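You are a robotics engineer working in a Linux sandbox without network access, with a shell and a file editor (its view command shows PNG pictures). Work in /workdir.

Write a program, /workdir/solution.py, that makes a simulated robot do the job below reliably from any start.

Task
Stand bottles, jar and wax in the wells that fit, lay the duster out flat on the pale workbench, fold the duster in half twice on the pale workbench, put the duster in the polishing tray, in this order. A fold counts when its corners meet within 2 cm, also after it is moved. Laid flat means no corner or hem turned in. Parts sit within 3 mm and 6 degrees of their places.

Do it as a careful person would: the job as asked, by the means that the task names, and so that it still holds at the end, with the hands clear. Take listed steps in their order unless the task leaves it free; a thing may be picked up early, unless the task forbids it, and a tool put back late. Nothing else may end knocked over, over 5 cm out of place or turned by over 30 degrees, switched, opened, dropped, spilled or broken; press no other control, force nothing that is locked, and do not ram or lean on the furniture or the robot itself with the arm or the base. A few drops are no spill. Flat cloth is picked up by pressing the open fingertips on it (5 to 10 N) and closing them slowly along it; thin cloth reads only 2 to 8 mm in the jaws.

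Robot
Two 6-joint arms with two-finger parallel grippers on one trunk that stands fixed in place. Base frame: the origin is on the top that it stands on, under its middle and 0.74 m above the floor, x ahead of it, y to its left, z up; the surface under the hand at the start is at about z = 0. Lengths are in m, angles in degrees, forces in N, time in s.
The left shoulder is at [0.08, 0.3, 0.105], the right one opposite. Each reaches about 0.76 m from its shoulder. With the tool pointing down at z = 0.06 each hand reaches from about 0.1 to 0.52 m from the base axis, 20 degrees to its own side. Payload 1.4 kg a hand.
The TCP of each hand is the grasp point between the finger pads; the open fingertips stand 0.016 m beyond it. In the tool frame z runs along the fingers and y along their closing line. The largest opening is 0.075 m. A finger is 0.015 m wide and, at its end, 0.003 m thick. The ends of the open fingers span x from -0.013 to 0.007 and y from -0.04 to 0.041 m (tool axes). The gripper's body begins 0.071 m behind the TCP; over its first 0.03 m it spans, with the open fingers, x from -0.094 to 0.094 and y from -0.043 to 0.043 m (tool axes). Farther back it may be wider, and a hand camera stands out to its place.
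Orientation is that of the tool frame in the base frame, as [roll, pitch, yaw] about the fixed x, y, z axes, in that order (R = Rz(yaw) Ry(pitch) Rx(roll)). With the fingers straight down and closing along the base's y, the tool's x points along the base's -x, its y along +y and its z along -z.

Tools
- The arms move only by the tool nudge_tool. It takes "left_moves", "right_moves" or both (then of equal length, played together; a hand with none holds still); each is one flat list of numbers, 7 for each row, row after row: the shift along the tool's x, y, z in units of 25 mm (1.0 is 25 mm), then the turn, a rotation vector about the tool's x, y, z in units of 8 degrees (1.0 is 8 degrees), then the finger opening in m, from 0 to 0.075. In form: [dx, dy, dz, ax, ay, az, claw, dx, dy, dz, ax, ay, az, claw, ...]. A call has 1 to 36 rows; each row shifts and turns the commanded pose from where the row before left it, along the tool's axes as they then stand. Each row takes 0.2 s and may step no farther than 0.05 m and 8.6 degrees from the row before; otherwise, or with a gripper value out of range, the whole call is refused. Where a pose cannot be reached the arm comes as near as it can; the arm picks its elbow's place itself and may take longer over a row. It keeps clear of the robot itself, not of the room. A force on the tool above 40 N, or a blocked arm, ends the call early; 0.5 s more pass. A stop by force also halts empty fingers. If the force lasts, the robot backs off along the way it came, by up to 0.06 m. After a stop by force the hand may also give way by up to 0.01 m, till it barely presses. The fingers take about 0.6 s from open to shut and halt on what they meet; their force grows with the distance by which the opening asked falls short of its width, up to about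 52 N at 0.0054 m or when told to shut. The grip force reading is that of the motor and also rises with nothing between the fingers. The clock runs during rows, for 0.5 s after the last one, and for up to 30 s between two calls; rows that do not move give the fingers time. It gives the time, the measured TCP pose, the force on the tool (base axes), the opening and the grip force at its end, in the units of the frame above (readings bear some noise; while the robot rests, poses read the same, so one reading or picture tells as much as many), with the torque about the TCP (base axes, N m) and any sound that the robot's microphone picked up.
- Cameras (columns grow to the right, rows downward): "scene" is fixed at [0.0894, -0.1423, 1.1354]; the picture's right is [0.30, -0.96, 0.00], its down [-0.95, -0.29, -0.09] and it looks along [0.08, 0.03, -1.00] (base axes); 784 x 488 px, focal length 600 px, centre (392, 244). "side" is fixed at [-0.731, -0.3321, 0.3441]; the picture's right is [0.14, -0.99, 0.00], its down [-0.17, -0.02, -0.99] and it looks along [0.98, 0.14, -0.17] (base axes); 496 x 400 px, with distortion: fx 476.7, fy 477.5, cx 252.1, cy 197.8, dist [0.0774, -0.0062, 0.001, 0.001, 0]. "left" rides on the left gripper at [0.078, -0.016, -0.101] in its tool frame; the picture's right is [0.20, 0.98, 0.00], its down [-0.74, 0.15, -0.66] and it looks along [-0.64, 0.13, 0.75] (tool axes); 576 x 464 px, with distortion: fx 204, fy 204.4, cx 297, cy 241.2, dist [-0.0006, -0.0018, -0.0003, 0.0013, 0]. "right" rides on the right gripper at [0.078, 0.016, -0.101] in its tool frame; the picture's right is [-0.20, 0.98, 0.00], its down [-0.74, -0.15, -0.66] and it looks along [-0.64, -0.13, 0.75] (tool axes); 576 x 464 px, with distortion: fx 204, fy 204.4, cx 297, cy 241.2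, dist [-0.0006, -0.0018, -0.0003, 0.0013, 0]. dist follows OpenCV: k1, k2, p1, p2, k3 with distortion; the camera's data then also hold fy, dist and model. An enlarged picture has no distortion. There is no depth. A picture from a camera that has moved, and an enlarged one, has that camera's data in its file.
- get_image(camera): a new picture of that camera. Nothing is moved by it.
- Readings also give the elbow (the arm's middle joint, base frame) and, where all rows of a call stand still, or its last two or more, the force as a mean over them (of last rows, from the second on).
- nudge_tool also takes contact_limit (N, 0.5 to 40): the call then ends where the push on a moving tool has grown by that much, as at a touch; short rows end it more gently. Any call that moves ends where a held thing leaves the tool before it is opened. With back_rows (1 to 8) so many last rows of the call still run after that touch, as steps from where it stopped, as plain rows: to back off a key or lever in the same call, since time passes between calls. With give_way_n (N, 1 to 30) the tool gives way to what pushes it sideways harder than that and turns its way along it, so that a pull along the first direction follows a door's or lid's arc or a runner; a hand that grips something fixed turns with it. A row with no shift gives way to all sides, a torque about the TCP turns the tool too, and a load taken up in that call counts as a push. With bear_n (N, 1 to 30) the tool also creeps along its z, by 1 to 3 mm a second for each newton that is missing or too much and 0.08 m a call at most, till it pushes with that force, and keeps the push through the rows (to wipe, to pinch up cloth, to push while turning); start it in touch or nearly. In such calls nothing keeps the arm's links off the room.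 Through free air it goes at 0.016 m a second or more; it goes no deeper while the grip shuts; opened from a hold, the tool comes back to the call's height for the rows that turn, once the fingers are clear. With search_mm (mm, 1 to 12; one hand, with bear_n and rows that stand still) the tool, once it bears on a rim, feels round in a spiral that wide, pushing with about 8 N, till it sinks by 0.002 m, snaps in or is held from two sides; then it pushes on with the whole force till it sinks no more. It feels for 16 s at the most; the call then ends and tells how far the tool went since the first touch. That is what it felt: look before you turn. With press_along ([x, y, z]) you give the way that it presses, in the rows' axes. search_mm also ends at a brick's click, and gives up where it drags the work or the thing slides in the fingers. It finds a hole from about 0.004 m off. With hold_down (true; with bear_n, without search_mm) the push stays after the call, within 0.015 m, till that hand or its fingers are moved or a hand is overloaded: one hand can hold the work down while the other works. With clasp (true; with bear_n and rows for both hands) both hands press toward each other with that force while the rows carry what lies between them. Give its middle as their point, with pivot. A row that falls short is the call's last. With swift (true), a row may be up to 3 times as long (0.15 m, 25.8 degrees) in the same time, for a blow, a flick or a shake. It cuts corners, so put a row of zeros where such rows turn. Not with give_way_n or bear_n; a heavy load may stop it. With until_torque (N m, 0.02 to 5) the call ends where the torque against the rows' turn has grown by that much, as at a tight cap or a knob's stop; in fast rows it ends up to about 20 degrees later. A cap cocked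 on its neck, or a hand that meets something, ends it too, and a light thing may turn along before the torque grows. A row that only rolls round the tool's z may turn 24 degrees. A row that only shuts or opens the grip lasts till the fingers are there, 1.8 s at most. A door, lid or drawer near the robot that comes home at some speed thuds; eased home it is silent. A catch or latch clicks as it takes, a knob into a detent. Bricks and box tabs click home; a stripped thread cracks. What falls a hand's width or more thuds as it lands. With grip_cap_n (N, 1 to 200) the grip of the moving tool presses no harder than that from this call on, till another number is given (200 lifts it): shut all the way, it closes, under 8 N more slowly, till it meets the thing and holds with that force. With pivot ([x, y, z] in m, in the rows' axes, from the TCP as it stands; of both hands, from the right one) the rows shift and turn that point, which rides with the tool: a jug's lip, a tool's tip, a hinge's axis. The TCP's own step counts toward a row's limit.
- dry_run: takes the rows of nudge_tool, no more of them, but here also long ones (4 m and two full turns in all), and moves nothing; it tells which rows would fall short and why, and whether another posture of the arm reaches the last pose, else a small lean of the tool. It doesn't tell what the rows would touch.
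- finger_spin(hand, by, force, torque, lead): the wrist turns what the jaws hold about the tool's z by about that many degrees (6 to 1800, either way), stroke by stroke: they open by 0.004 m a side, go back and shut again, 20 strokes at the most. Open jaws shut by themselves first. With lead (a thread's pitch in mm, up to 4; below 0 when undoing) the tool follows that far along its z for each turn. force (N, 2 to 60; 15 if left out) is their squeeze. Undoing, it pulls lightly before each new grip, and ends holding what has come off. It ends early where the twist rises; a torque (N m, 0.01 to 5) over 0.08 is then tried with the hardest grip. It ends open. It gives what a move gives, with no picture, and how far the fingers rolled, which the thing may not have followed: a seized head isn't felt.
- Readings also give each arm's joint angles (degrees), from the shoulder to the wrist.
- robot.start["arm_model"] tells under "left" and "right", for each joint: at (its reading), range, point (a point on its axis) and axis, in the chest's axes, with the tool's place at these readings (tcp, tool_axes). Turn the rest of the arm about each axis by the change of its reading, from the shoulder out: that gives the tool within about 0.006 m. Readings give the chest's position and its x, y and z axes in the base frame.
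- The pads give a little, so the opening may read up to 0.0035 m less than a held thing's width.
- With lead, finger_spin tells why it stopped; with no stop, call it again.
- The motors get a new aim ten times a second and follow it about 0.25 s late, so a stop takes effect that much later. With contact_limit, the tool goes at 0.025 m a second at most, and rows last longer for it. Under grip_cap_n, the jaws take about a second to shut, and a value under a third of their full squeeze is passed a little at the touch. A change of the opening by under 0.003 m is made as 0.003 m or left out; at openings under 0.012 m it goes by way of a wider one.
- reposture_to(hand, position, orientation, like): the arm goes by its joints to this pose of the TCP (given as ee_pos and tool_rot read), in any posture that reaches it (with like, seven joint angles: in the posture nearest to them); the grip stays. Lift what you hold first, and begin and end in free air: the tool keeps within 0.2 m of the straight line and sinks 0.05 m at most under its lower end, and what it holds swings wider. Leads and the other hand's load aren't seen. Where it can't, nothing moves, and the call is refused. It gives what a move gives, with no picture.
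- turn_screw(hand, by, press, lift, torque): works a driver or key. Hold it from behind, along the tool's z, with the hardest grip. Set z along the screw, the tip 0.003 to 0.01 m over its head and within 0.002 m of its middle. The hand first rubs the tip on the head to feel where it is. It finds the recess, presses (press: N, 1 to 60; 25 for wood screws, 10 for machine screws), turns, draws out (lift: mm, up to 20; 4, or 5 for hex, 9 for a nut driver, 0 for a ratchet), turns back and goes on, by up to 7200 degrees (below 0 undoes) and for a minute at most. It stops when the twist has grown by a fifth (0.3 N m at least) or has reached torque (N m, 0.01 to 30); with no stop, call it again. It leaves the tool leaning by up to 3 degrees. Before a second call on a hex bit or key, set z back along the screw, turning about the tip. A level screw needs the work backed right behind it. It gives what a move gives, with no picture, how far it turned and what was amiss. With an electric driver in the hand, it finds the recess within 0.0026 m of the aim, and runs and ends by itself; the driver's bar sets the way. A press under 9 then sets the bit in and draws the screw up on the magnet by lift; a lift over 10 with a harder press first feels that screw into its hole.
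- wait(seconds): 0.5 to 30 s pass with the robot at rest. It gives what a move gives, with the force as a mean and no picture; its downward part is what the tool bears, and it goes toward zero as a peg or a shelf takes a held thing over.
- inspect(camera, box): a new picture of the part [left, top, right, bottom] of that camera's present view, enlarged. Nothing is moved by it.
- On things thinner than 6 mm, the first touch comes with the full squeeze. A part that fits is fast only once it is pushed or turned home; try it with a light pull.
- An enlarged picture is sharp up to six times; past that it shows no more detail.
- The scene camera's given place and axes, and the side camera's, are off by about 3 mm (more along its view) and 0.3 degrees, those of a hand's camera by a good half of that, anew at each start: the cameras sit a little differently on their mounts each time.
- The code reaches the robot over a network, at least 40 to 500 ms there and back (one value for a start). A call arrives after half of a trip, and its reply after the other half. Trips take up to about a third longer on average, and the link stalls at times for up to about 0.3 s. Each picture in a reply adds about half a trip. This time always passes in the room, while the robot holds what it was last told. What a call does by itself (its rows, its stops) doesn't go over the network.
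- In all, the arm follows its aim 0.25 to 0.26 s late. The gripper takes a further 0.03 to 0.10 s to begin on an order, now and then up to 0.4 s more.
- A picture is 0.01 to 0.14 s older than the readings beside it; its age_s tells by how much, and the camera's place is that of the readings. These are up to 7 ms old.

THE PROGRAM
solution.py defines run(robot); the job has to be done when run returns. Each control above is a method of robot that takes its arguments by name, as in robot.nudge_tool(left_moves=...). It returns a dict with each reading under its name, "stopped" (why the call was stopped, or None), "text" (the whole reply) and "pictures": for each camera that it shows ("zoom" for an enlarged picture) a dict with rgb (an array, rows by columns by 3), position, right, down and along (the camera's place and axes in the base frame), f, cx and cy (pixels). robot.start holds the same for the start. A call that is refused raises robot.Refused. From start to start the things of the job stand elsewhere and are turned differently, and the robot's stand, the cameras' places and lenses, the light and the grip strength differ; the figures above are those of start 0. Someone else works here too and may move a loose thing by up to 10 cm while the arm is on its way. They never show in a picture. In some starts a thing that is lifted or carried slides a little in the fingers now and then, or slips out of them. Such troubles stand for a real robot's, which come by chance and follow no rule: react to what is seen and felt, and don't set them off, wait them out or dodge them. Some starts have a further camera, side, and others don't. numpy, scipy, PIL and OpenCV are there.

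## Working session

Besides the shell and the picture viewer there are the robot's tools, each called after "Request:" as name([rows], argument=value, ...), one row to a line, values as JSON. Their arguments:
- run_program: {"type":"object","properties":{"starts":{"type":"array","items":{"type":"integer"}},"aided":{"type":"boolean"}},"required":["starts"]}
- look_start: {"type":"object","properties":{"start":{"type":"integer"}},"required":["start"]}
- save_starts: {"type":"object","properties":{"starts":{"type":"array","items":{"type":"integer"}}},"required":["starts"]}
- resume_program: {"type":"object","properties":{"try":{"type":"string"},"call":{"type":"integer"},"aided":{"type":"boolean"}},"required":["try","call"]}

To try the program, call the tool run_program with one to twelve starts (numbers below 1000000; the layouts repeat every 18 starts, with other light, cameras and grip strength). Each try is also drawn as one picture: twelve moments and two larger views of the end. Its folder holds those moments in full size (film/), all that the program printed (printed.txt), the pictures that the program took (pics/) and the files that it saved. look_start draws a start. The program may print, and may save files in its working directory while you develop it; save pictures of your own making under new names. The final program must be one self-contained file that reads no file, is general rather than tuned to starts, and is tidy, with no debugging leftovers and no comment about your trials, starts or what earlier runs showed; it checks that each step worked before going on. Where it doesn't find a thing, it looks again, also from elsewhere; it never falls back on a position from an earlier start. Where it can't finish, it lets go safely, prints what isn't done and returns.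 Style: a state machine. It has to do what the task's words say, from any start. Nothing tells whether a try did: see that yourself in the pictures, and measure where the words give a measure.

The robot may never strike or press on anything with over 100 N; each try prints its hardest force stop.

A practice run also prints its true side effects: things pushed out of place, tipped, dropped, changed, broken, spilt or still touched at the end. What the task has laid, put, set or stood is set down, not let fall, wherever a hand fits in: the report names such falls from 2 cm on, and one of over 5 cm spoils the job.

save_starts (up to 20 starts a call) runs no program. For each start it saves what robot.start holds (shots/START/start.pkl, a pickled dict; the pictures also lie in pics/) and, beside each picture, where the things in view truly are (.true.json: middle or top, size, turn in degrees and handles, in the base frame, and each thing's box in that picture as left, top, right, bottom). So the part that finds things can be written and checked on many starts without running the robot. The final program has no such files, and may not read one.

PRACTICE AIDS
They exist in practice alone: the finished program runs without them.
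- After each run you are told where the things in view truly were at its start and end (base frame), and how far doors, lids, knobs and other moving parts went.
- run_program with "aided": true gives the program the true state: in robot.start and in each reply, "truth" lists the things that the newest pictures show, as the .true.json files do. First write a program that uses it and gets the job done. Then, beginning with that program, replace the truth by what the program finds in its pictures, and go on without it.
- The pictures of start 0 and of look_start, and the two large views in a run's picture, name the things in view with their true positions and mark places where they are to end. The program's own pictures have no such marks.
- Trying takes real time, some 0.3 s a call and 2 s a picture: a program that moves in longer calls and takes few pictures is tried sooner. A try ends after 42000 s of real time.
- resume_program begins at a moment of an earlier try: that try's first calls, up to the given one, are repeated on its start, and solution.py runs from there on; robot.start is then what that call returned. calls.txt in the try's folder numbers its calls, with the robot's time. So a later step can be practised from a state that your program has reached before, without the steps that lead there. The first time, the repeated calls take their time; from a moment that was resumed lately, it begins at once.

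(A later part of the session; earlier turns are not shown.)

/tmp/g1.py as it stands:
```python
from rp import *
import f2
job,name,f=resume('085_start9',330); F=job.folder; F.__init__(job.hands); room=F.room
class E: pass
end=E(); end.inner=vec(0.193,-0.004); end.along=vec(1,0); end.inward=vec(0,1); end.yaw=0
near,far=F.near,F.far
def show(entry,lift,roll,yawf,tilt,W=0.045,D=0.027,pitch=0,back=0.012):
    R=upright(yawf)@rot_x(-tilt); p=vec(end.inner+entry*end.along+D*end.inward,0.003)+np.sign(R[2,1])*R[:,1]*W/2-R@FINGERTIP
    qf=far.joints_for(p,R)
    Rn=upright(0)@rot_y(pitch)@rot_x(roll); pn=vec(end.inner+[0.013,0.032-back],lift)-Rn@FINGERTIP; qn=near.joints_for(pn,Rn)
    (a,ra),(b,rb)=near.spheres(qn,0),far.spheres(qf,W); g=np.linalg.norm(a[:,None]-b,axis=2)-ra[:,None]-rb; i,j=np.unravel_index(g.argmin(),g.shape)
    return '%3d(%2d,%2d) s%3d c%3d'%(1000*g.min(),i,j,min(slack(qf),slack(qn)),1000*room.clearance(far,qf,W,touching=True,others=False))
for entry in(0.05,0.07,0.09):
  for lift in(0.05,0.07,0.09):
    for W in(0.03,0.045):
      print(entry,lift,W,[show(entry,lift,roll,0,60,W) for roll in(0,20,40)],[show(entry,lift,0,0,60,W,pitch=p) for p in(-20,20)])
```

```bash
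cd /workdir; cat parts/60_cloth.py parts/90_job.py
```

```text
# ------------------------------------------------------------ seeing the duster

SIDE = 0.356


class Tip:
    """A pointed place of the duster's outline, with the directions of its two flanks."""

    def __init__(self, index, place, rays):
        self.index, self.place, self.rays = index, place, rays
        self.inward = heading(rays[0] + rays[1])
        self.angle = abs(wrap(heading(rays[0]) - heading(rays[1])))


class Stretch:
    """A fairly straight part of the outline between two tips, and how well it lies along the weave."""

    def __init__(self, ends, outward, bulge, along_weave):
        self.ends, self.outward, self.bulge, self.along_weave = ends, outward, bulge, along_weave
        self.length = dist(ends[0].place, ends[1].place)
        self.middle = (ends[0].place + ends[1].place) / 2
        self.merit = (min(self.length, 0.34) / 0.1 + 2 * along_weave - bulge / 0.02
                      - sum(abs(tip.angle - 90) for tip in ends) / 60 - max(self.length - 0.37, 0) / 0.03)


class Outline:
    """The duster as one picture shows it, laid out on the bench."""

    def __init__(self, cam, grid, searched, blocked, level=0.003):
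        self.grid, places = grid, grid.places()
        self.rgb, seen = grid.picture(cam, level)
        self.seen = seen & (sample(blocked, project(cam, np.dstack([places, 0 * seen]))) == 0)
        cloth = (yellower_than_wood(self.rgb, self.seen) > 0.23) & seen & searched
        labels, _ = ndimage.label(ndimage.binary_opening(cloth, iterations=2))
        self.mask = ndimage.binary_fill_holes(labels == 1 + np.argmax(np.bincount(labels.ravel(), minlength=2)[1:]))
        self.share = self.mask.sum() * grid.cell ** 2 / SIDE ** 2
        if self.share < 0.015:
            raise Setback("the duster is not to be seen")
        contour = max(cv2.findContours(self.mask.astype(np.uint8), cv2.RETR_EXTERNAL, cv2.CHAIN_APPROX_NONE)[0], key=len)
        self.rim = grid.place(contour[:, 0, ::-1])
        self.cells = places[self.mask]
        self.middle = self.cells.mean(0)
        self.depth = ndimage.distance_transform_edt(self.mask) * grid.cell
        self.in_view = grid.read(ndimage.binary_erosion(self.seen, iterations=int(0.008 / grid.cell)), self.rim)

    def tips(self):
        """The outline's pointed places that lie in plain view."""
        disc = np.hypot(*(np.indices((41, 41)) - 20)) * self.grid.cell < 0.025
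        angles = 360 * self.grid.read(cv2.filter2D(self.mask.astype(np.float32), -1, disc / disc.sum()), self.rim) - 8
        tips = []
        for k in np.flatnonzero((angles == ndimage.minimum_filter1d(angles, 31, mode="wrap")) & (angles < 145) & self.in_view):
            flanks = [self.rim[(k + way * np.arange(5, 28)) % len(self.rim)] for way in (1, -1)]
            middles = [flank.mean(0) for flank in flanks]
            rays = [np.linalg.svd(flank - middle)[2][0] for flank, middle in zip(flanks, middles)]
            rays = [ray * np.sign(ray @ (middle - self.rim[k])) for ray, middle in zip(rays, middles)]
            apex = middles[0] + rays[0] * np.linalg.lstsq(np.transpose(rays), middles[1] - middles[0], rcond=None)[0][0]
            if all(dist(self.rim[k], tip.place) > 0.015 for tip in tips):
                tips.append(Tip(k, apex if dist(apex, self.rim[k]) < 0.007 else self.rim[k], rays))
        return tips

    def weave(self):
        """For each cell, the strength of the red check line through it times e to the 4i(its heading)."""
        red = tints(self.rgb, 1.2)[1]
        xx, xy, yy = (cv2.Sobel(red, cv2.CV_32F, 2 - k, k, ksize=5) for k in (2, 1, 0))
        bend = (xx - yy + 2j * xy)[self.mask]
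        strength = np.minimum(abs(bend), np.maximum(-(xx + yy)[self.mask], 0)) * (self.depth[self.mask] > 0.006)
        return np.maximum(strength - 2 * np.median(abs(bend)), 0) * np.exp(2j * np.angle(bend))

    def stretches(self):
        weave, found = self.weave(), []
        for a, b in itertools.permutations(self.tips(), 2):
            along, length = unit(b.place - a.place), dist(a.place, b.place)
            across = np.array([-along[1], along[0]])
            bulge = abs((np.roll(self.rim, -a.index, 0)[:(b.index - a.index) % len(self.rim) + 1] - a.place) @ across).max()
            if length > 0.11 and bulge < 0.06:
                run, depth = ((self.cells - a.place) @ np.column_stack([along, across])).T
                lines = weave[(run > 0) & (run < length) & (abs(depth) < 0.06)]
                match = (lines.sum() * np.exp(-4j * np.radians(heading(along)))).real / (abs(lines).sum() + 1e-9)
                found.append(Stretch((a, b), across * np.sign((a.place - self.middle) @ across), bulge, match))
        return found

    def on_check_line(self, place, along):
        """The place moved sideways onto the red line that runs near it for some way along a direction."""
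        offsets, across = np.arange(-0.014, 0.0141, 0.0005), toward(heading(along) + 90)
        places = place + offsets[:, None, None] * across + np.linspace(-0.005, 0.025, 15)[:, None] * along
        redness = sample(tints(self.rgb, 0.8)[1], self.grid.index(places)[..., ::-1] + 0.5).mean(1)
        return place + offsets[redness.argmax()] * across

    def edge_from(self, place, inward):
        """Where the cloth begins on a line through a place near its edge."""
        line = place + np.arange(-0.02, 0.03, 0.001)[:, None] * inward
        return line[self.grid.read(self.mask, line).argmax()]

    def spot(self, tip, yaw, width):
        """The place nearest to a tip where both open fingers come down on cloth, or None."""
        near = self.cells[np.linalg.norm(self.cells - tip.place, axis=1) < 0.06]
        soles = np.array([side * width / 2 * toward(yaw + 90) + end * 0.005 * toward(yaw) for side in (-1, 1) for end in (-1, 1)])
        near = near[self.grid.read(self.depth, near[:, None] + soles).min(1) > 0.008]
        return near[np.linalg.norm(near - tip.place, axis=1).argmin()] if len(near) else None


class Sheet:
    """The four-sided figure that fits an outline best, and how far the outline strays from it."""

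    def __init__(self, outline):
        rim = outline.rim
        centre, self.size, turn = cv2.minAreaRect(rim.astype(np.float32))
        corners = cv2.boxPoints((centre, self.size, turn)).astype(float)
        for _ in range(2):
            sides = []
            for a, b in zip(corners, np.roll(corners, -1, 0)):
                run, off = (rim - a) @ unit(b - a) / dist(a, b), (rim - a) @ toward(heading(b - a) + 90)
                near = rim[(run > 0.08) & (run < 0.92) & (abs(off) < 0.04)]
                line = cv2.fitLine((1000 * (near if len(near) > 10 else np.array([a, b]))).astype(np.float32), cv2.DIST_L1, 0, 0.01, 0.01)
                dx, dy, x, y = line.ravel()
                sides.append(vec(-dy, dx, (dy * x - dx * y) / 1000))
            crossings = np.cross(np.roll(sides, 1, 0), sides)
            corners = crossings[:, :2] / crossings[:, 2:]
        self.corners, following = corners, np.roll(corners, -1, 0)
        self.lengths = np.linalg.norm(following - corners, axis=1)
        self.midpoints = (corners + following) / 2
        border = corners + (following - corners) * np.linspace(0, 1, 100)[:, None, None]
        gaps = np.linalg.norm(border[:, :, None] - rim, axis=3)
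        self.stray = max(gaps.min((0, 1)).max(), gaps.min(2).max())
        self.corner_gaps, self.side_gap = gaps[0].min(1), gaps[17:83].min(2).max()
        self.whole, self.middle = outline.in_view.all(), corners.mean(0)

    def ends(self, way):
        """The midpoints of the two opposite sides that lie hindmost and foremost in a direction."""
        k = np.argmin(self.midpoints @ way)
        return self.midpoints[k], self.midpoints[k - 2]

    def fits(self, long, short, under, over, stray):
        """Whether it is a rectangle of these sides, within so much under and over, and the outline keeps to it."""
        excess = np.sort(self.lengths) - [short, short, long, long]
        return bool(self.whole and excess.min() > -under and excess.max() < over and self.stray < stray)


def outline_in(room, cam, low, high, cell=0.0015, level=0.003):
    """The outline of the duster within a rectangle of the bench, or None."""
    grid = Grid(low, high, cell)
    cells = np.dstack([grid.places(), np.full(grid.shape, level)]).reshape(-1, 3)
    behind = [hidden_by(cells, cam["position"], t.foot, t.radius + 0.007, t.height + 0.004) for t in room.tray.containers]
    searched = ((cells[:, 0] < room.front + 0.04) & ~np.any(behind, 0)).reshape(grid.shape)
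    blocked = room.arm_mask(cam) if cam["position"][2] > OVERHEAD else finger_mask(cam["rgb"])
    try:
        return Outline(cam, grid, searched, blocked, level)
    except Setback:
        return None


def search_duster(room):
    """The duster's rough outline, sought over all the bench: from above, past the arms, then with the hand cameras."""
    rig, bench = room.rig, ((-0.1, -0.9), (0.75, 0.9), 0.004, 0.015)

    def views():
        yield rig.picture("scene")
        room.clear_view(np.vstack([patch((0.1, y - 0.15), (0.45, y + 0.15)) for y in (-0.55, 0.55)]))
        yield rig.picture("scene")
        for y, arm in itertools.product((0.55, 0.1), rig.arms):
            yield look_at(room, arm, patch((0.1, arm.side * y - 0.15), (0.45, arm.side * y + 0.15)))

    for cam in views():
        outline = outline_in(room, cam, *bench)
        if outline:
            return outline
    raise Setback("the duster is not to be seen")


def see_duster(room, low, high, level=0.003):
    """The duster's outline, from an enlarged picture of where it should lie, or else of where it is found."""
    rig, low, high = room.rig, vec(low), vec(high)
    for _ in range(3):
        room.clear_view(patch(low, high))
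        cam = rig.close_up("scene", rig.scene, patch(low - 0.03, high + 0.03))
        room.survey(cam)
        outline = outline_in(room, cam, low - 0.03, high + 0.03, level=level)
        rim = (outline or search_duster(room)).rim
        if outline and outline.in_view.all():
            return outline
        covered = outline and (rim.min(0) > low).all() and (rim.max(0) < high).all()
        low, high = rim.min(0) - 0.04, rim.max(0) + 0.04
        if covered:
            break
    arm = rig.arms[0 if rim[:, 1].mean() > 0 else 1]
    other = outline_in(room, look_at(room, arm, patch(low, high)), low - 0.03, high + 0.03, level=level)
    if other and (other.in_view.all() or not outline):
        return other
    if not outline:
        raise Setback("the duster is not to be seen")
    return outline
# ------------------------------------------------------------ the state machine

class Job:
    """The states of the job; each does one step, checks what it finds, and names the state that follows."""

    def __init__(self, robot):
        self.rig, self.tray = Rig(robot), Tray(make_containers())
        self.room = Room(self.rig, self.tray)
        self.hands = Hands(self.room)
        self.spreader = self.folder = self.home = None

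    def look(self):
        ys = sorted(y * self.room.open_side for y in (-0.17, 0.37))
        return see_duster(self.room, (0.1, ys[0]), (min(self.room.front, 0.56), ys[1]))

    def survey(self):
        rig, room, tray = self.rig, self.room, self.tray
        scene = rig.picture("scene")
        room.survey(scene)
        if tray.find(scene) < 0.3:
            room.clear_view(patch((0.1, -0.25), (0.55, 0.25)))
            raise Setback("the tray is not to be seen")
        tray.find_containers(scene)
        find_containers(room)
        self.home = vec(tray.middle, tray.yaw)
        return "calibrate"

    def calibrate(self):
        for arm in self.rig.arms:
            if not arm.calibrated:
                find_tray(self.room)
                calibrate(self.room, arm)
        return "stand_containers"

    def stand_containers(self):
        find_containers(self.room)
        if all(map(self.tray.seated, self.tray.containers)):
            return "park_tray"
        errand = next_errand(self.room)
        if errand:
            errand.run()
        else:
            slide_tray(self.room, vec(0.28, 0, self.tray.yaw + 20 * (dist(self.tray.middle, (0.28, 0)) < 0.02)))
        return "stand_containers"

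    def park_tray(self):
        room, tray = self.room, self.tray
        if not room.open_side:
            room.open_side = 1 if search_duster(room).middle[1] > 0 else -1
            self.spreader, self.folder = Spreader(self.hands), Folder(self.hands)
        find_tray(room)
        slide_tray(room, vec(0.28, -0.295 * room.open_side, tray.yaw + wrap(90 - tray.yaw, 180)))
        return "fetch_duster"

    def fetch_duster(self):
        rim = search_duster(self.room).rim
        if abs(rim[:, 1].mean() - self.spreader.centre_y) > 0.17:
            self.spreader.toss(see_duster(self.room, rim.min(0) - 0.02, rim.max(0) + 0.02, level=0.015))
        return "spread_duster"

    def spread_duster(self):
        outline = self.look()
        if abs(outline.rim[:, 1].mean() - self.spreader.centre_y) > 0.22:
            return "fetch_duster"
        if is_flat(outline):
            return "fold_once"
        self.spreader.step(outline)
        return "spread_duster"

    def fold_once(self):
        outline = self.look()
        if not is_flat(outline):
            return "spread_duster"
        self.folder.fold_sheet(outline)
        return "fold_again"

    def fold_again(self):
        outline = self.look()
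        if not is_strip(outline):
            return "spread_duster"
        way = vec(STRIP_END, 0) - End(outline, self.room.open_side).outer
        if (abs(way) > 0.02).any():
            self.folder.push(outline.middle, -90 * self.room.open_side, way)
            return "fold_again"
        self.folder.fold_strip(outline)
        return "stow_duster"

    def stow_duster(self):
        outline = self.look()
        if self.tray.gap(outline.middle[None]).min() == 0:
            return "return_tray"
        if not is_packet(outline):
            return "spread_duster"
        way = self.folder.misplacement(Sheet(outline))
        if (abs(way) > 0.018).any():
            self.folder.push(outline.middle, 0, way)
            return "stow_duster"
        self.folder.draw_into_tray(outline)
        return "return_tray"

    def return_tray(self):
        room, tray = self.room, self.tray
        find_containers(room)
        outline = see_duster(room, tray.outline().min(0)[:2], tray.outline().max(0)[:2], level=FLOOR + 0.004)
        tray.cloth = tray.to_local(np.column_stack([outline.rim, 0 * outline.rim[:, 0]]))[:, :2]
        if not is_packet(outline) or (abs(tray.cloth) > TRAY_INNER + 0.002).any():
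            return "park_tray"
        if dist(tray.middle, self.home[:2]) > 0.02 or abs(wrap(tray.yaw - self.home[2])) > 6:
            slide_tray(room, self.home, 0.015)
            return "return_tray"
        return "done" if all(map(tray.seated, tray.containers)) else "stand_containers"

    def let_go(self):
        """Bring what the hands hold down to the bench, open them, and raise them."""
        rig, held = self.rig, self.hands.holders()
        if held and max(arm.tip()[2] for arm in held) > 0.05:
            middle = np.mean([arm.tip()[:2] for arm in held], 0)
            way = np.clip(middle, (0.2, -0.1), (0.33, 0.1)) - middle
            with contextlib.suppress(Setback):
                self.hands.carry(held, [[vec(arm.tip()[:2] + way, 0.04, *arm.attitude) for arm in held]])
            with contextlib.suppress(Setback):
                rig.rise(held, 0.04 - min(arm.tip()[2] for arm in held), contact_limit=15)
        low = [arm for arm in rig.arms if arm in held or arm.tip()[2] < 0.04]
        if low:
            with contextlib.suppress(Setback):
                self.hands.let_go(low)


# For each state: how often it may be entered, and what is not done if the job ends there.
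STATES = {"survey": (3, "nothing is done"),
          "calibrate": (4, "nothing is done"),
          "stand_containers": (16, "the containers are not all in their wells"),
          "park_tray": (8, "the duster is not laid flat, folded or put away"),
          "fetch_duster": (12, "the duster is not laid flat, folded or put away"),
          "spread_duster": (40, "the duster is not laid flat, folded or put away"),
          "fold_once": (8, "the duster is not folded or put away"),
          "fold_again": (20, "the duster is not folded twice or put away"),
          "stow_duster": (16, "the duster is not in the tray"),
          "return_tray": (10, "the tray is not back in its place")}


def run(robot):
    job, state, entered = Job(robot), "survey", dict.fromkeys(STATES, 0)
    while state != "done":
        entered[state] += 1
        if entered[state] > STATES[state][0]:
            print("Not finished:", STATES[state][1])
            return
        try:
            state = getattr(job, state)()
        except (Setback, robot.Refused) as trouble:
            print(f"{state}: {trouble}")
            job.let_go()
```

```bash
cd /workdir; cat dev/g1.py dev/w.py dev/f2.py
```

```text
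"""scoop variants"""
from w import *
import f2
DRY=False
def tunnel(self, cam):
    insets, heights = np.arange(-0.012, 0.1, 0.0005), np.arange(-0.028, 0.04, 0.0005)
    feet = self.outer - insets[:, None] * self.along
    wall = np.dstack(np.broadcast_arrays(feet[:, :1], feet[:, 1:], heights))
    rgb=sample(cam["rgb"], project(cam, wall)); yellow = tints(rgb, 1.0)[2]
    wood, weave = np.median(yellow[:10]), np.median(yellow[insets > 0.06, -30:])
    cloth = yellow - np.minimum.accumulate(yellow, 1) > (weave - wood) / 4
    cloth = ndimage.binary_opening(cloth,np.ones((3,1)))
    span = np.flatnonzero(cloth[:, heights < 0.03].any(1)&((yellow-wood>(weave-wood)/2).any(1)))
    if len(span)<100: return self.outer,self.outer,0.0
    edge = ndimage.uniform_filter1d(ndimage.median_filter(heights[cloth[span].argmax(1)], 7), 11)
    sides = np.array([np.minimum.accumulate(edge), np.minimum.accumulate(edge[::-1])[::-1]])
    clear = edge - sides.max(0)
    k = int(np.median(np.flatnonzero(clear >= 0.6 * clear.max())))
    a=rgb.transpose(1,0,2)[::-1,:,::-1].copy()
    for u,h in zip(span,edge): a[len(heights)-1-int(round((h+0.028)/0.0005)),u]=(0,255,0)
    cv2.line(a,(int(span[k]),110),(int(span[k]),136),(255,0,0),1); cv2.imwrite(f't{G.rec.n:04d}.png',a)
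    level, places = sides[:, k].min(), feet[span[[k, 0]]]
    return *(places + (level - 0.001) * (places - cam["position"][:2]) / (cam["position"][2] - level)), clear.max()
def two(F):
    C=corners(); return C[np.argsort(F.side*C[:,1])[:2]] if not DRY else np.zeros((2,3))
def shot(F,tag,side=False):
    F.far.hold(); G.rec.inspect(camera=F.far.name,box=[160,110,420,300])
    C=corners(); k=G.pair; p,R=F.far.pose()
    log('   ',tag,float(F.far.reading('width')),'tip',mm(F.far.tip()),mm(C[k]),'tool',mm((C[k]-F.far.tip())@R),'d',mm(dist(*C[k])))
    if side and 'side' in G.rec.start['pictures']: F.rig.close_up('side',G.rec.start['pictures']['side'],np.array([vec(F.far.tip()[:2]+[a*.05,F.side*b],z) for a in(-1,1) for b in(-.04,.1) for z in(0,.06)]))
def spat(F,end,place,depth,z,width,tilt):
    R = upright(end.yaw) @ rot_x(-tilt * F.side)
    return vec(place + depth * end.inward, z) + np.sign(R[2, 1]) * R[:, 1] * width / 2 - R @ FINGERTIP, R
def ridge(F,end,D,gather,depth=RIDGE_DEPTH,step=0.002,force=8):
    """inner finger D inside the open edge; gather counts from the edge (or from the outer finger if that is on cloth)"""
    edge=end.outline.edge_from(end.outer + depth * end.inward, -end.along); width=min(D,OPEN)-gather
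    spot=edge-(D-OPEN/2)*end.along
    P=[Pinch(F.near, spot, end.yaw - 90 * F.side, lean, OPEN, -OPEN / 2 * end.along,step) for lean in np.linspace(0, RIDGE_LEAN, 9)]
    F.hands.come_down(P[:1])
    ws=[OPEN]*10+list(np.arange(OPEN,min(D+0.008,OPEN),-0.007))+list(np.arange(min(D+0.007,OPEN),width-0.0005,-0.0033).repeat(2))+[width]
    F.hands.stroke(P[:1],ws,force); F.pin([(p,width) for p in P])
    return P[-1]
def look(F,end,w,tilt):
    arm=F.far
    F.room.travel(arm, arm.joints_for(*spat(F,end, end.outer + 0.01 * end.along, -0.035, 0.035,0.029,60)), w)
    return see(F,end)
def see(F,end):
    cam=hand_close_up(F.rig, F.far, [vec(end.outer - inset * end.along, z) for inset in (-0.012, 0.1) for z in (-0.028, 0.04)])
    r=tunnel(end,cam) if not DRY else (end.outer-0.03*end.along,end.outer-0.015*end.along,0.012)
    log('  tunnel',mm(r[0]),'corner',mm(r[1]),'h',mm(r[2]),'outer',mm(end.outer),mm(corners()[G.pair])); return r
def trial(F,o,D,gather,tilt=69,w=0.04,first=0.021,depth=RIDGE_DEPTH,more=(),over=0.0,step=0.002,keep=False):
    end=End(o,F.side); arm=F.far; C=corners(); G.pair=np.argsort(F.side*C[:,1])[:2]
    log('trial',D,gather,tilt,w,first,depth,more,over,mm(C[G.pair]))
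    P=ridge(F,end,D,gather,depth,step)
    mouth,corner,h=look(F,end,w,tilt)
    for g in more:
        F.pin([(P,x) for x in np.linspace(F.near.width,F.near.width-g,4)]); mouth,corner,h=see(F,end)
    if h<0.005:
        F.smooth_ridge(P); F.unpin(P); log('  no tunnel'); return
    pose=lambda at,d,z,width=w,t=tilt: spat(F,end,at,d,z,width,t)
    arm.follow([pose(mouth,-0.02,0.014,w,62),pose(mouth,-0.014,0.0035)],step=0.012); arm.settle(*pose(mouth,-0.014,0.0035))
    arm.follow([pose(mouth,first,0.0035)],step=0.006); shot(F,'entered')
    F.smooth_ridge(P)
    goal=corner + ((end.outer - corner) @ end.along - SCOOP_INSET - 0.006) * end.along
    arm.follow([pose(goal,SCOOP_DEPTH+over,0.005)]+[pose(goal,SCOOP_DEPTH,0.006)]*(over>0),step=0.004); shot(F,'in')
    ws=vec(np.arange(w - 0.005, 0.0125, -0.005), 0, 0, 0); sh=1-ws/w
    path=[arm.joints_for(*pose(goal,SCOOP_DEPTH,0.006+0.007*s,x,tilt+(60-tilt)*min(1.3*s,1))) for x,s in zip(ws,sh)]
    if np.linalg.norm(rotvec(chain(arm.axis,path[-4])[1].T@chain(arm.axis,path[-3])[1]))>8: log('big')
    arm.play(path,ws); arm.hold(rows=2, grip_cap_n=40); F.unpin(P)
    arm.follow([pose(goal,SCOOP_DEPTH, 0.03, 0,60)], step=0.01, grip_cap_n=200); shot(F,'shut',True)
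    if keep: arm.holding=True; return
    arm.follow([pose(goal,SCOOP_DEPTH, 0.008, 0,60)],step=0.01); arm.follow([pose(goal,SCOOP_DEPTH,0.005,0.02,60)],width=0.02); arm.hold()
    arm.follow([pose(goal,-0.02, 0.005, 0.02,60),pose(goal,-0.03,0.05,0.02,60)], step=0.01)
def place(job,goal=(0.35,0.05)):
    F=job.folder; o=job.look()
    for _ in range(2):
        e=End(o,F.side); way=vec(goal)*[1,F.side]-e.outer
        if (abs(way)<0.015).all(): break
        F.push(o.middle,-90*F.side,way); o=job.look()
    return o
"""dev wrapper round the real program: logs, overlays, checkpoints"""
from h import *
import core
from core import *
import traceback
class G: rec=None; job=None; t0=time.time(); stop=None; minutes=1e9
def log(*a):
    with open('log.txt','a') as f: print(G.rec.n if G.rec else '',*a,file=f)
def mm(a): return str(np.rint(1000*np.asarray(a,float)).astype(int).tolist()).replace(' ','')
def corners():
    d=G.rec.truth.get('duster',{}); return np.array(d.get('own_corners',np.zeros((4,3))))
def gaps():
    C=corners(); return [int(1000*dist(C[i],C[j])) for i,j in itertools.combinations(range(4),2)]
class QuietRec(Rec):
    def __getattr__(s,name):
        if name.startswith('__'): raise AttributeError(name)
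        def call(**k):
            rep=getattr(s.r,name)(**k); s.n+=1; s.note(rep); s.last=rep
            if s.save and name in('get_image','inspect'):
                c=list(rep['pictures'].values())[0]; f=f"v{s.n:04d}_{k['camera']}{'z' if name=='inspect' else ''}"
                cv2.imwrite(f+'.png',c['rgb'][...,::-1])
                json.dump({**{a:(b.tolist() if hasattr(b,'tolist') else b) for a,b in c.items() if a!='rgb'},'truth':rep.get('truth'),'r':s.readings},open(f+'.json','w'))
            if name in('nudge_tool','wait'):
                odd=[l for l in rep['text'].split('\n') if l.strip() and not l.startswith(('clock','left_','right_','chest','left joints','right joints','stops so far'))]
                if odd: log('   !',' | '.join(odd)[:260])
                s.readings={a:b for a,b in rep.items() if a.startswith(('left','right'))}
            return rep
        return call
def wrap_fn(owner,name,after=None,before=None):
    f=getattr(owner,name)
    def g(*a,**k):
        if before: before(*a,**k)
        r=f(*a,**k)
        if after: after(r,*a,**k)
        return r
    g.__name__=name; setattr(owner,name,g)
def overlay(o,*a,**k):
    d=G.rec.truth.get('duster',{}); g=o.grid; im=o.rgb[::-1,::-1,::-1].copy()
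    def uv(q): i=g.index(q); return (int(g.shape[1]-1-i[1]),int(g.shape[0]-1-i[0]))
    for k,q in enumerate(d.get('own_corners',[])): cv2.circle(im,uv(q),3,(255,0,0),1); cv2.putText(im,str(k),uv(q),0,0.5,(255,0,0),1)
    for t in o.tips(): cv2.line(im,uv(t.place),uv(t.place+0.02*toward(t.inward)),(0,0,255),1)
    try: s=Sheet(o); fit=f'{mm(s.lengths)} stray {1000*s.stray:.0f} {mm(s.corner_gaps)} whole {int(s.whole)}'
    except Exception as e: fit=repr(e)
    G.last=(f'o{G.rec.n:04d}.png',im,uv); cv2.imwrite(G.last[0],im)
    log('see',mm(corners()),d.get('lies_open'),'top',d.get('top_z'),'share %.2f'%o.share,fit,gaps())
def note_take(H,P,*a,**k):
    C=corners(); log('take',[(p.arm.name[0],mm(p.spot),int(p.yaw),p.lean,'c%d:%d'%(np.linalg.norm(C[:,:2]-p.spot,axis=1).argmin(),1000*np.linalg.norm(C[:,:2]-p.spot,axis=1).min())) for p in P])
    if hasattr(G,'last'):
        f,im,uv=G.last
        for p in P:
            a,b=(uv(p.spot+k*p.width/2*toward(p.yaw+90)) for k in(1,-1)); cv2.line(im,a,b,(0,150,0) if p.arm.side>0 else (150,0,150),2)
        cv2.imwrite(f,im)
def install():
    wrap_fn(core,'see_duster',overlay)
    wrap_fn(Hands,'take',lambda r,H,P,*a,**k:log('  widths',[p.arm.reading('width') for p in P]),note_take)
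    wrap_fn(Spreader,'lay_outward',before=lambda s,p:log('  outward span %.3f turn %d'%(p.span,p.turn)))
    wrap_fn(Spreader,'lay_inward',before=lambda s,p,*g:log('  inward',*g,'span %.3f turn %d'%(p.span,p.turn)))
    wrap_fn(Errand,'run',before=lambda e:log('errand',e.thing.name,e.arm.name,e.lean,np.round(e.yaws),len(e.stops)))
    wrap_fn(Errand,'insert',lambda r,e:log('  insert',r,mm(e.arm.pose()[0]-e.pose(e.room.tray.well(e.thing),0)[0]),e.arm.reading('width')))
    wrap_fn(Container,'fit_top',lambda r,t,cam,l,top:log('  top',mm(r[0]-top[:2]),'%.2f'%r[1]) if cam['position'][2]<0.5 else 0)
    wrap_fn(core,'find_containers',lambda r,room:log('wells',[mm((t.foot-room.tray.well(t))[:2]) for t in room.tray.containers],mm(room.tray.middle),'%.0f'%room.tray.yaw))
    wrap_fn(core,'slide_tray',lambda r,room,g,*a:log('slid',mm(room.tray.middle),'%.0f'%room.tray.yaw,'front %.3f'%room.front))
    def peek(tag):
        def f(r,F,*a,**k):
            rig=F.rig; at=np.mean([a.tip() for a in rig.arms if a.tip()[2]<0.25 and (a.holding or a is F.far)] or [F.far.tip()],0)
            pts=np.array([vec(at[:2]+[a*.13,b*.13],z) for a in(-1,1) for b in(-1,1) for z in(0,at[2]+0.03)])
            if 'side' in G.rec.start['pictures']: rig.close_up('side',G.rec.start['pictures']['side'],pts)
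            else: rig.close_up('scene',rig.scene,pts)
            log(' ',tag,[a.reading('width') for a in rig.arms],[mm(a.tip()) for a in rig.arms],mm(corners()),gaps())
        return f
    wrap_fn(Folder,'grip_hem',peek('hem'))
    def mark(F,tag):
        if tag in('before','in','traced','shut'):
            F.far.hold(); G.rec.inspect(camera=F.far.name,box=[180,110,420,290]); log('   ',tag,[float(a.reading('width')) for a in F.rig.arms],mm(F.far.tip()),mm(corners()))
            if tag in('before','shut') and 'side' in G.rec.start['pictures']: F.rig.close_up('side',G.rec.start['pictures']['side'],np.array([vec(F.far.tip()[:2]+[a*.06,F.side*b],z) for a in(-1,1) for b in(-.03,.15) for z in(0,.06)]))
        else: peek(tag)(0,F)
    Folder.mark=mark
    wrap_fn(End,'tunnel',lambda r,e,cam:log('  tunnel',mm(r[0]),'corner',mm(r[1]),'h',mm(r[2]),'outer',mm(e.outer),mm(corners())))
    wrap_fn(Folder,'lying_corner',lambda r,F,e,*a:log('  lying',r[2] is not None,mm(r[0]),'%.1f'%r[1],'expected',mm(e),mm(corners())))
    wrap_fn(Folder,'release',peek('released'),lambda F,*a:peek('laid')(0,F))
    wrap_fn(Hands,'push',before=lambda H,P:log('push',[(mm(p.spot),mm(p.drift[:2]),p.yaw,p.lean) for p in P]))
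    wrap_fn(Spreader,'wipe',before=lambda s,p:log('wipe',p.arm.name[0],mm(p.spot),mm(p.end),int(p.yaw),p.lean))
    wrap_fn(Spreader,'toss',before=lambda *a:log('toss'))
    for name in STATES:
        def make(name,f=getattr(Job,name)):
            def g(job):
                G.job=job; rec=job.rig.robot; job.rig.robot=None
                pickle.dump((job,name,rec.n,rec.truth),open(f'ck{rec.n:04d}.pkl','wb')); job.rig.robot=rec
                log('==',name,'t=%.0f wall %.0f cpu %.0f'%(rec.clock,time.time()-G.t0,time.process_time()))
                if name==G.stop or time.time()-G.t0>60*G.minutes and name in('spread_duster','park_tray','fetch_duster','stand_containers'): return 'done'
                try: return f(job)
                except Exception as e:
                    log('  XX',repr(e),'<',' < '.join(fr.name for fr in traceback.extract_tb(e.__traceback__)[::-1] if fr.name!='g')); raise
            g.__name__=name; return g
        setattr(Job,name,make(name))
def fresh(robot,stop=None,minutes=1e9,**limits):
    G.minutes=minutes
    for k,v in limits.items(): STATES[k]=(v,STATES[k][1])
    G.rec=QuietRec(robot); G.stop=stop; install(); core.run(G.rec); log('end')
def load_job(robot,run,n):
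    job,name,n,tr=pickle.load(open(f'/workdir/runs/{run}/ck{n:04d}.pkl','rb')); G.rec=job.rig.robot=QuietRec(robot,n); G.rec.truth=tr; G.job=job
    return job,name
def go(job,state,stop=None,**limits):
    """the program's own loop from a state on"""
    G.stop=stop; entered=dict.fromkeys(STATES,0)
    while state!='done':
        entered[state]+=1
        if entered[state]>limits.get(state,STATES[state][0]): log('limit',state); break
        try: state=getattr(job,state)()
        except (Setback,G.rec.r.Refused) as t: job.let_go()
    log('end')
from w import *
def peek(F,tag,at,size=0.2,top=0.06):
    rig=F.rig; pts=np.array([vec(at[:2]+np.array([a*.11,b*size]),z) for a in(-1,1) for b in(-1,1) for z in(0,top)])
    if 'side' in G.side: rig.close_up('side',G.side['side'],pts)
    else: rig.close_up('scene',rig.scene,pts)
    log(' ',tag,[float(a.reading('width')) for a in rig.arms],[mm(a.tip()) for a in rig.arms],mm(corners()),gaps())
GIVE=(3,10,4)
def ridge(F,outline,gather=0.07,bias=0.0,force=7,end=0.09):
    sheet=Sheet(outline); right,left=sheet.ends(vec(0,1)); along=unit(left-right); middle=sheet.middle+bias*toward(heading(along)-90)
    P=F.hands.together(*(F.hands.pinches(arm,middle+arm.side*(end+gather/2)*along,heading(along)-90,OPEN,-arm.side*gather/2*along) for arm in F.rig.arms))
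    log('ridge',[(mm(p.spot),p.lean) for p in P])
    F.hands.come_down(P)
    steps=np.linspace(0,1,9); F.hands.press(P,vec([0]*9,steps,1,1),None,force)
    peek(F,'pushed',middle)
    F.rig.rise(F.rig.arms,0.07); peek(F,'left',middle)
def wishes(F,spots,z,w,yaw=0): return [Wish(arm,vec(spots[arm is F.near],z),upright(yaw),w,GIVE) for arm in F.rig.arms]
def straddle(F,outline,z=0.02,bias=0.0):
    sheet=Sheet(outline); closed,loose=sheet.ends(vec(1,0)); across=unit(loose-closed); off=vec(0,bias*F.side); arms=F.rig.arms
    spots=[closed+0.022*across+off,loose-0.019*across+off]
    course=grant(F.room,[wishes(F,spots,h,OPEN,heading(across)) for h in(z,0.045,0.07,0.09)])[::-1]
    log('straddle',mm(spots))
    for arm,pose in zip(arms,course[0]): F.room.travel(arm,arm.joints_for(*pose),OPEN)
    F.rig.follow(arms,course[1:3],step=0.015); F.rig.settle(arms,course[2])
    F.rig.follow(arms,course[3:],step=0.01); F.rig.settle(arms,course[3]); peek(F,'down',sheet.middle)
    F.rig.hold(arms,vec(np.arange(0.069,0.0125,-0.007),0,0,0),12); F.rig.hold(arms,rows=2,grip_cap_n=40); F.rig.hold(arms,grip_cap_n=200); peek(F,'shut',sheet.middle)
    for a in arms: a.holding=True
    return spots
def abreast(F,x,span,stations):
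    return grant(F.room,[wishes(F,[vec(x+k*span/2,F.side*y) for k in(-1,1)],z,w) for y,z,w in stations])
< truncated lines 221-317 >
```

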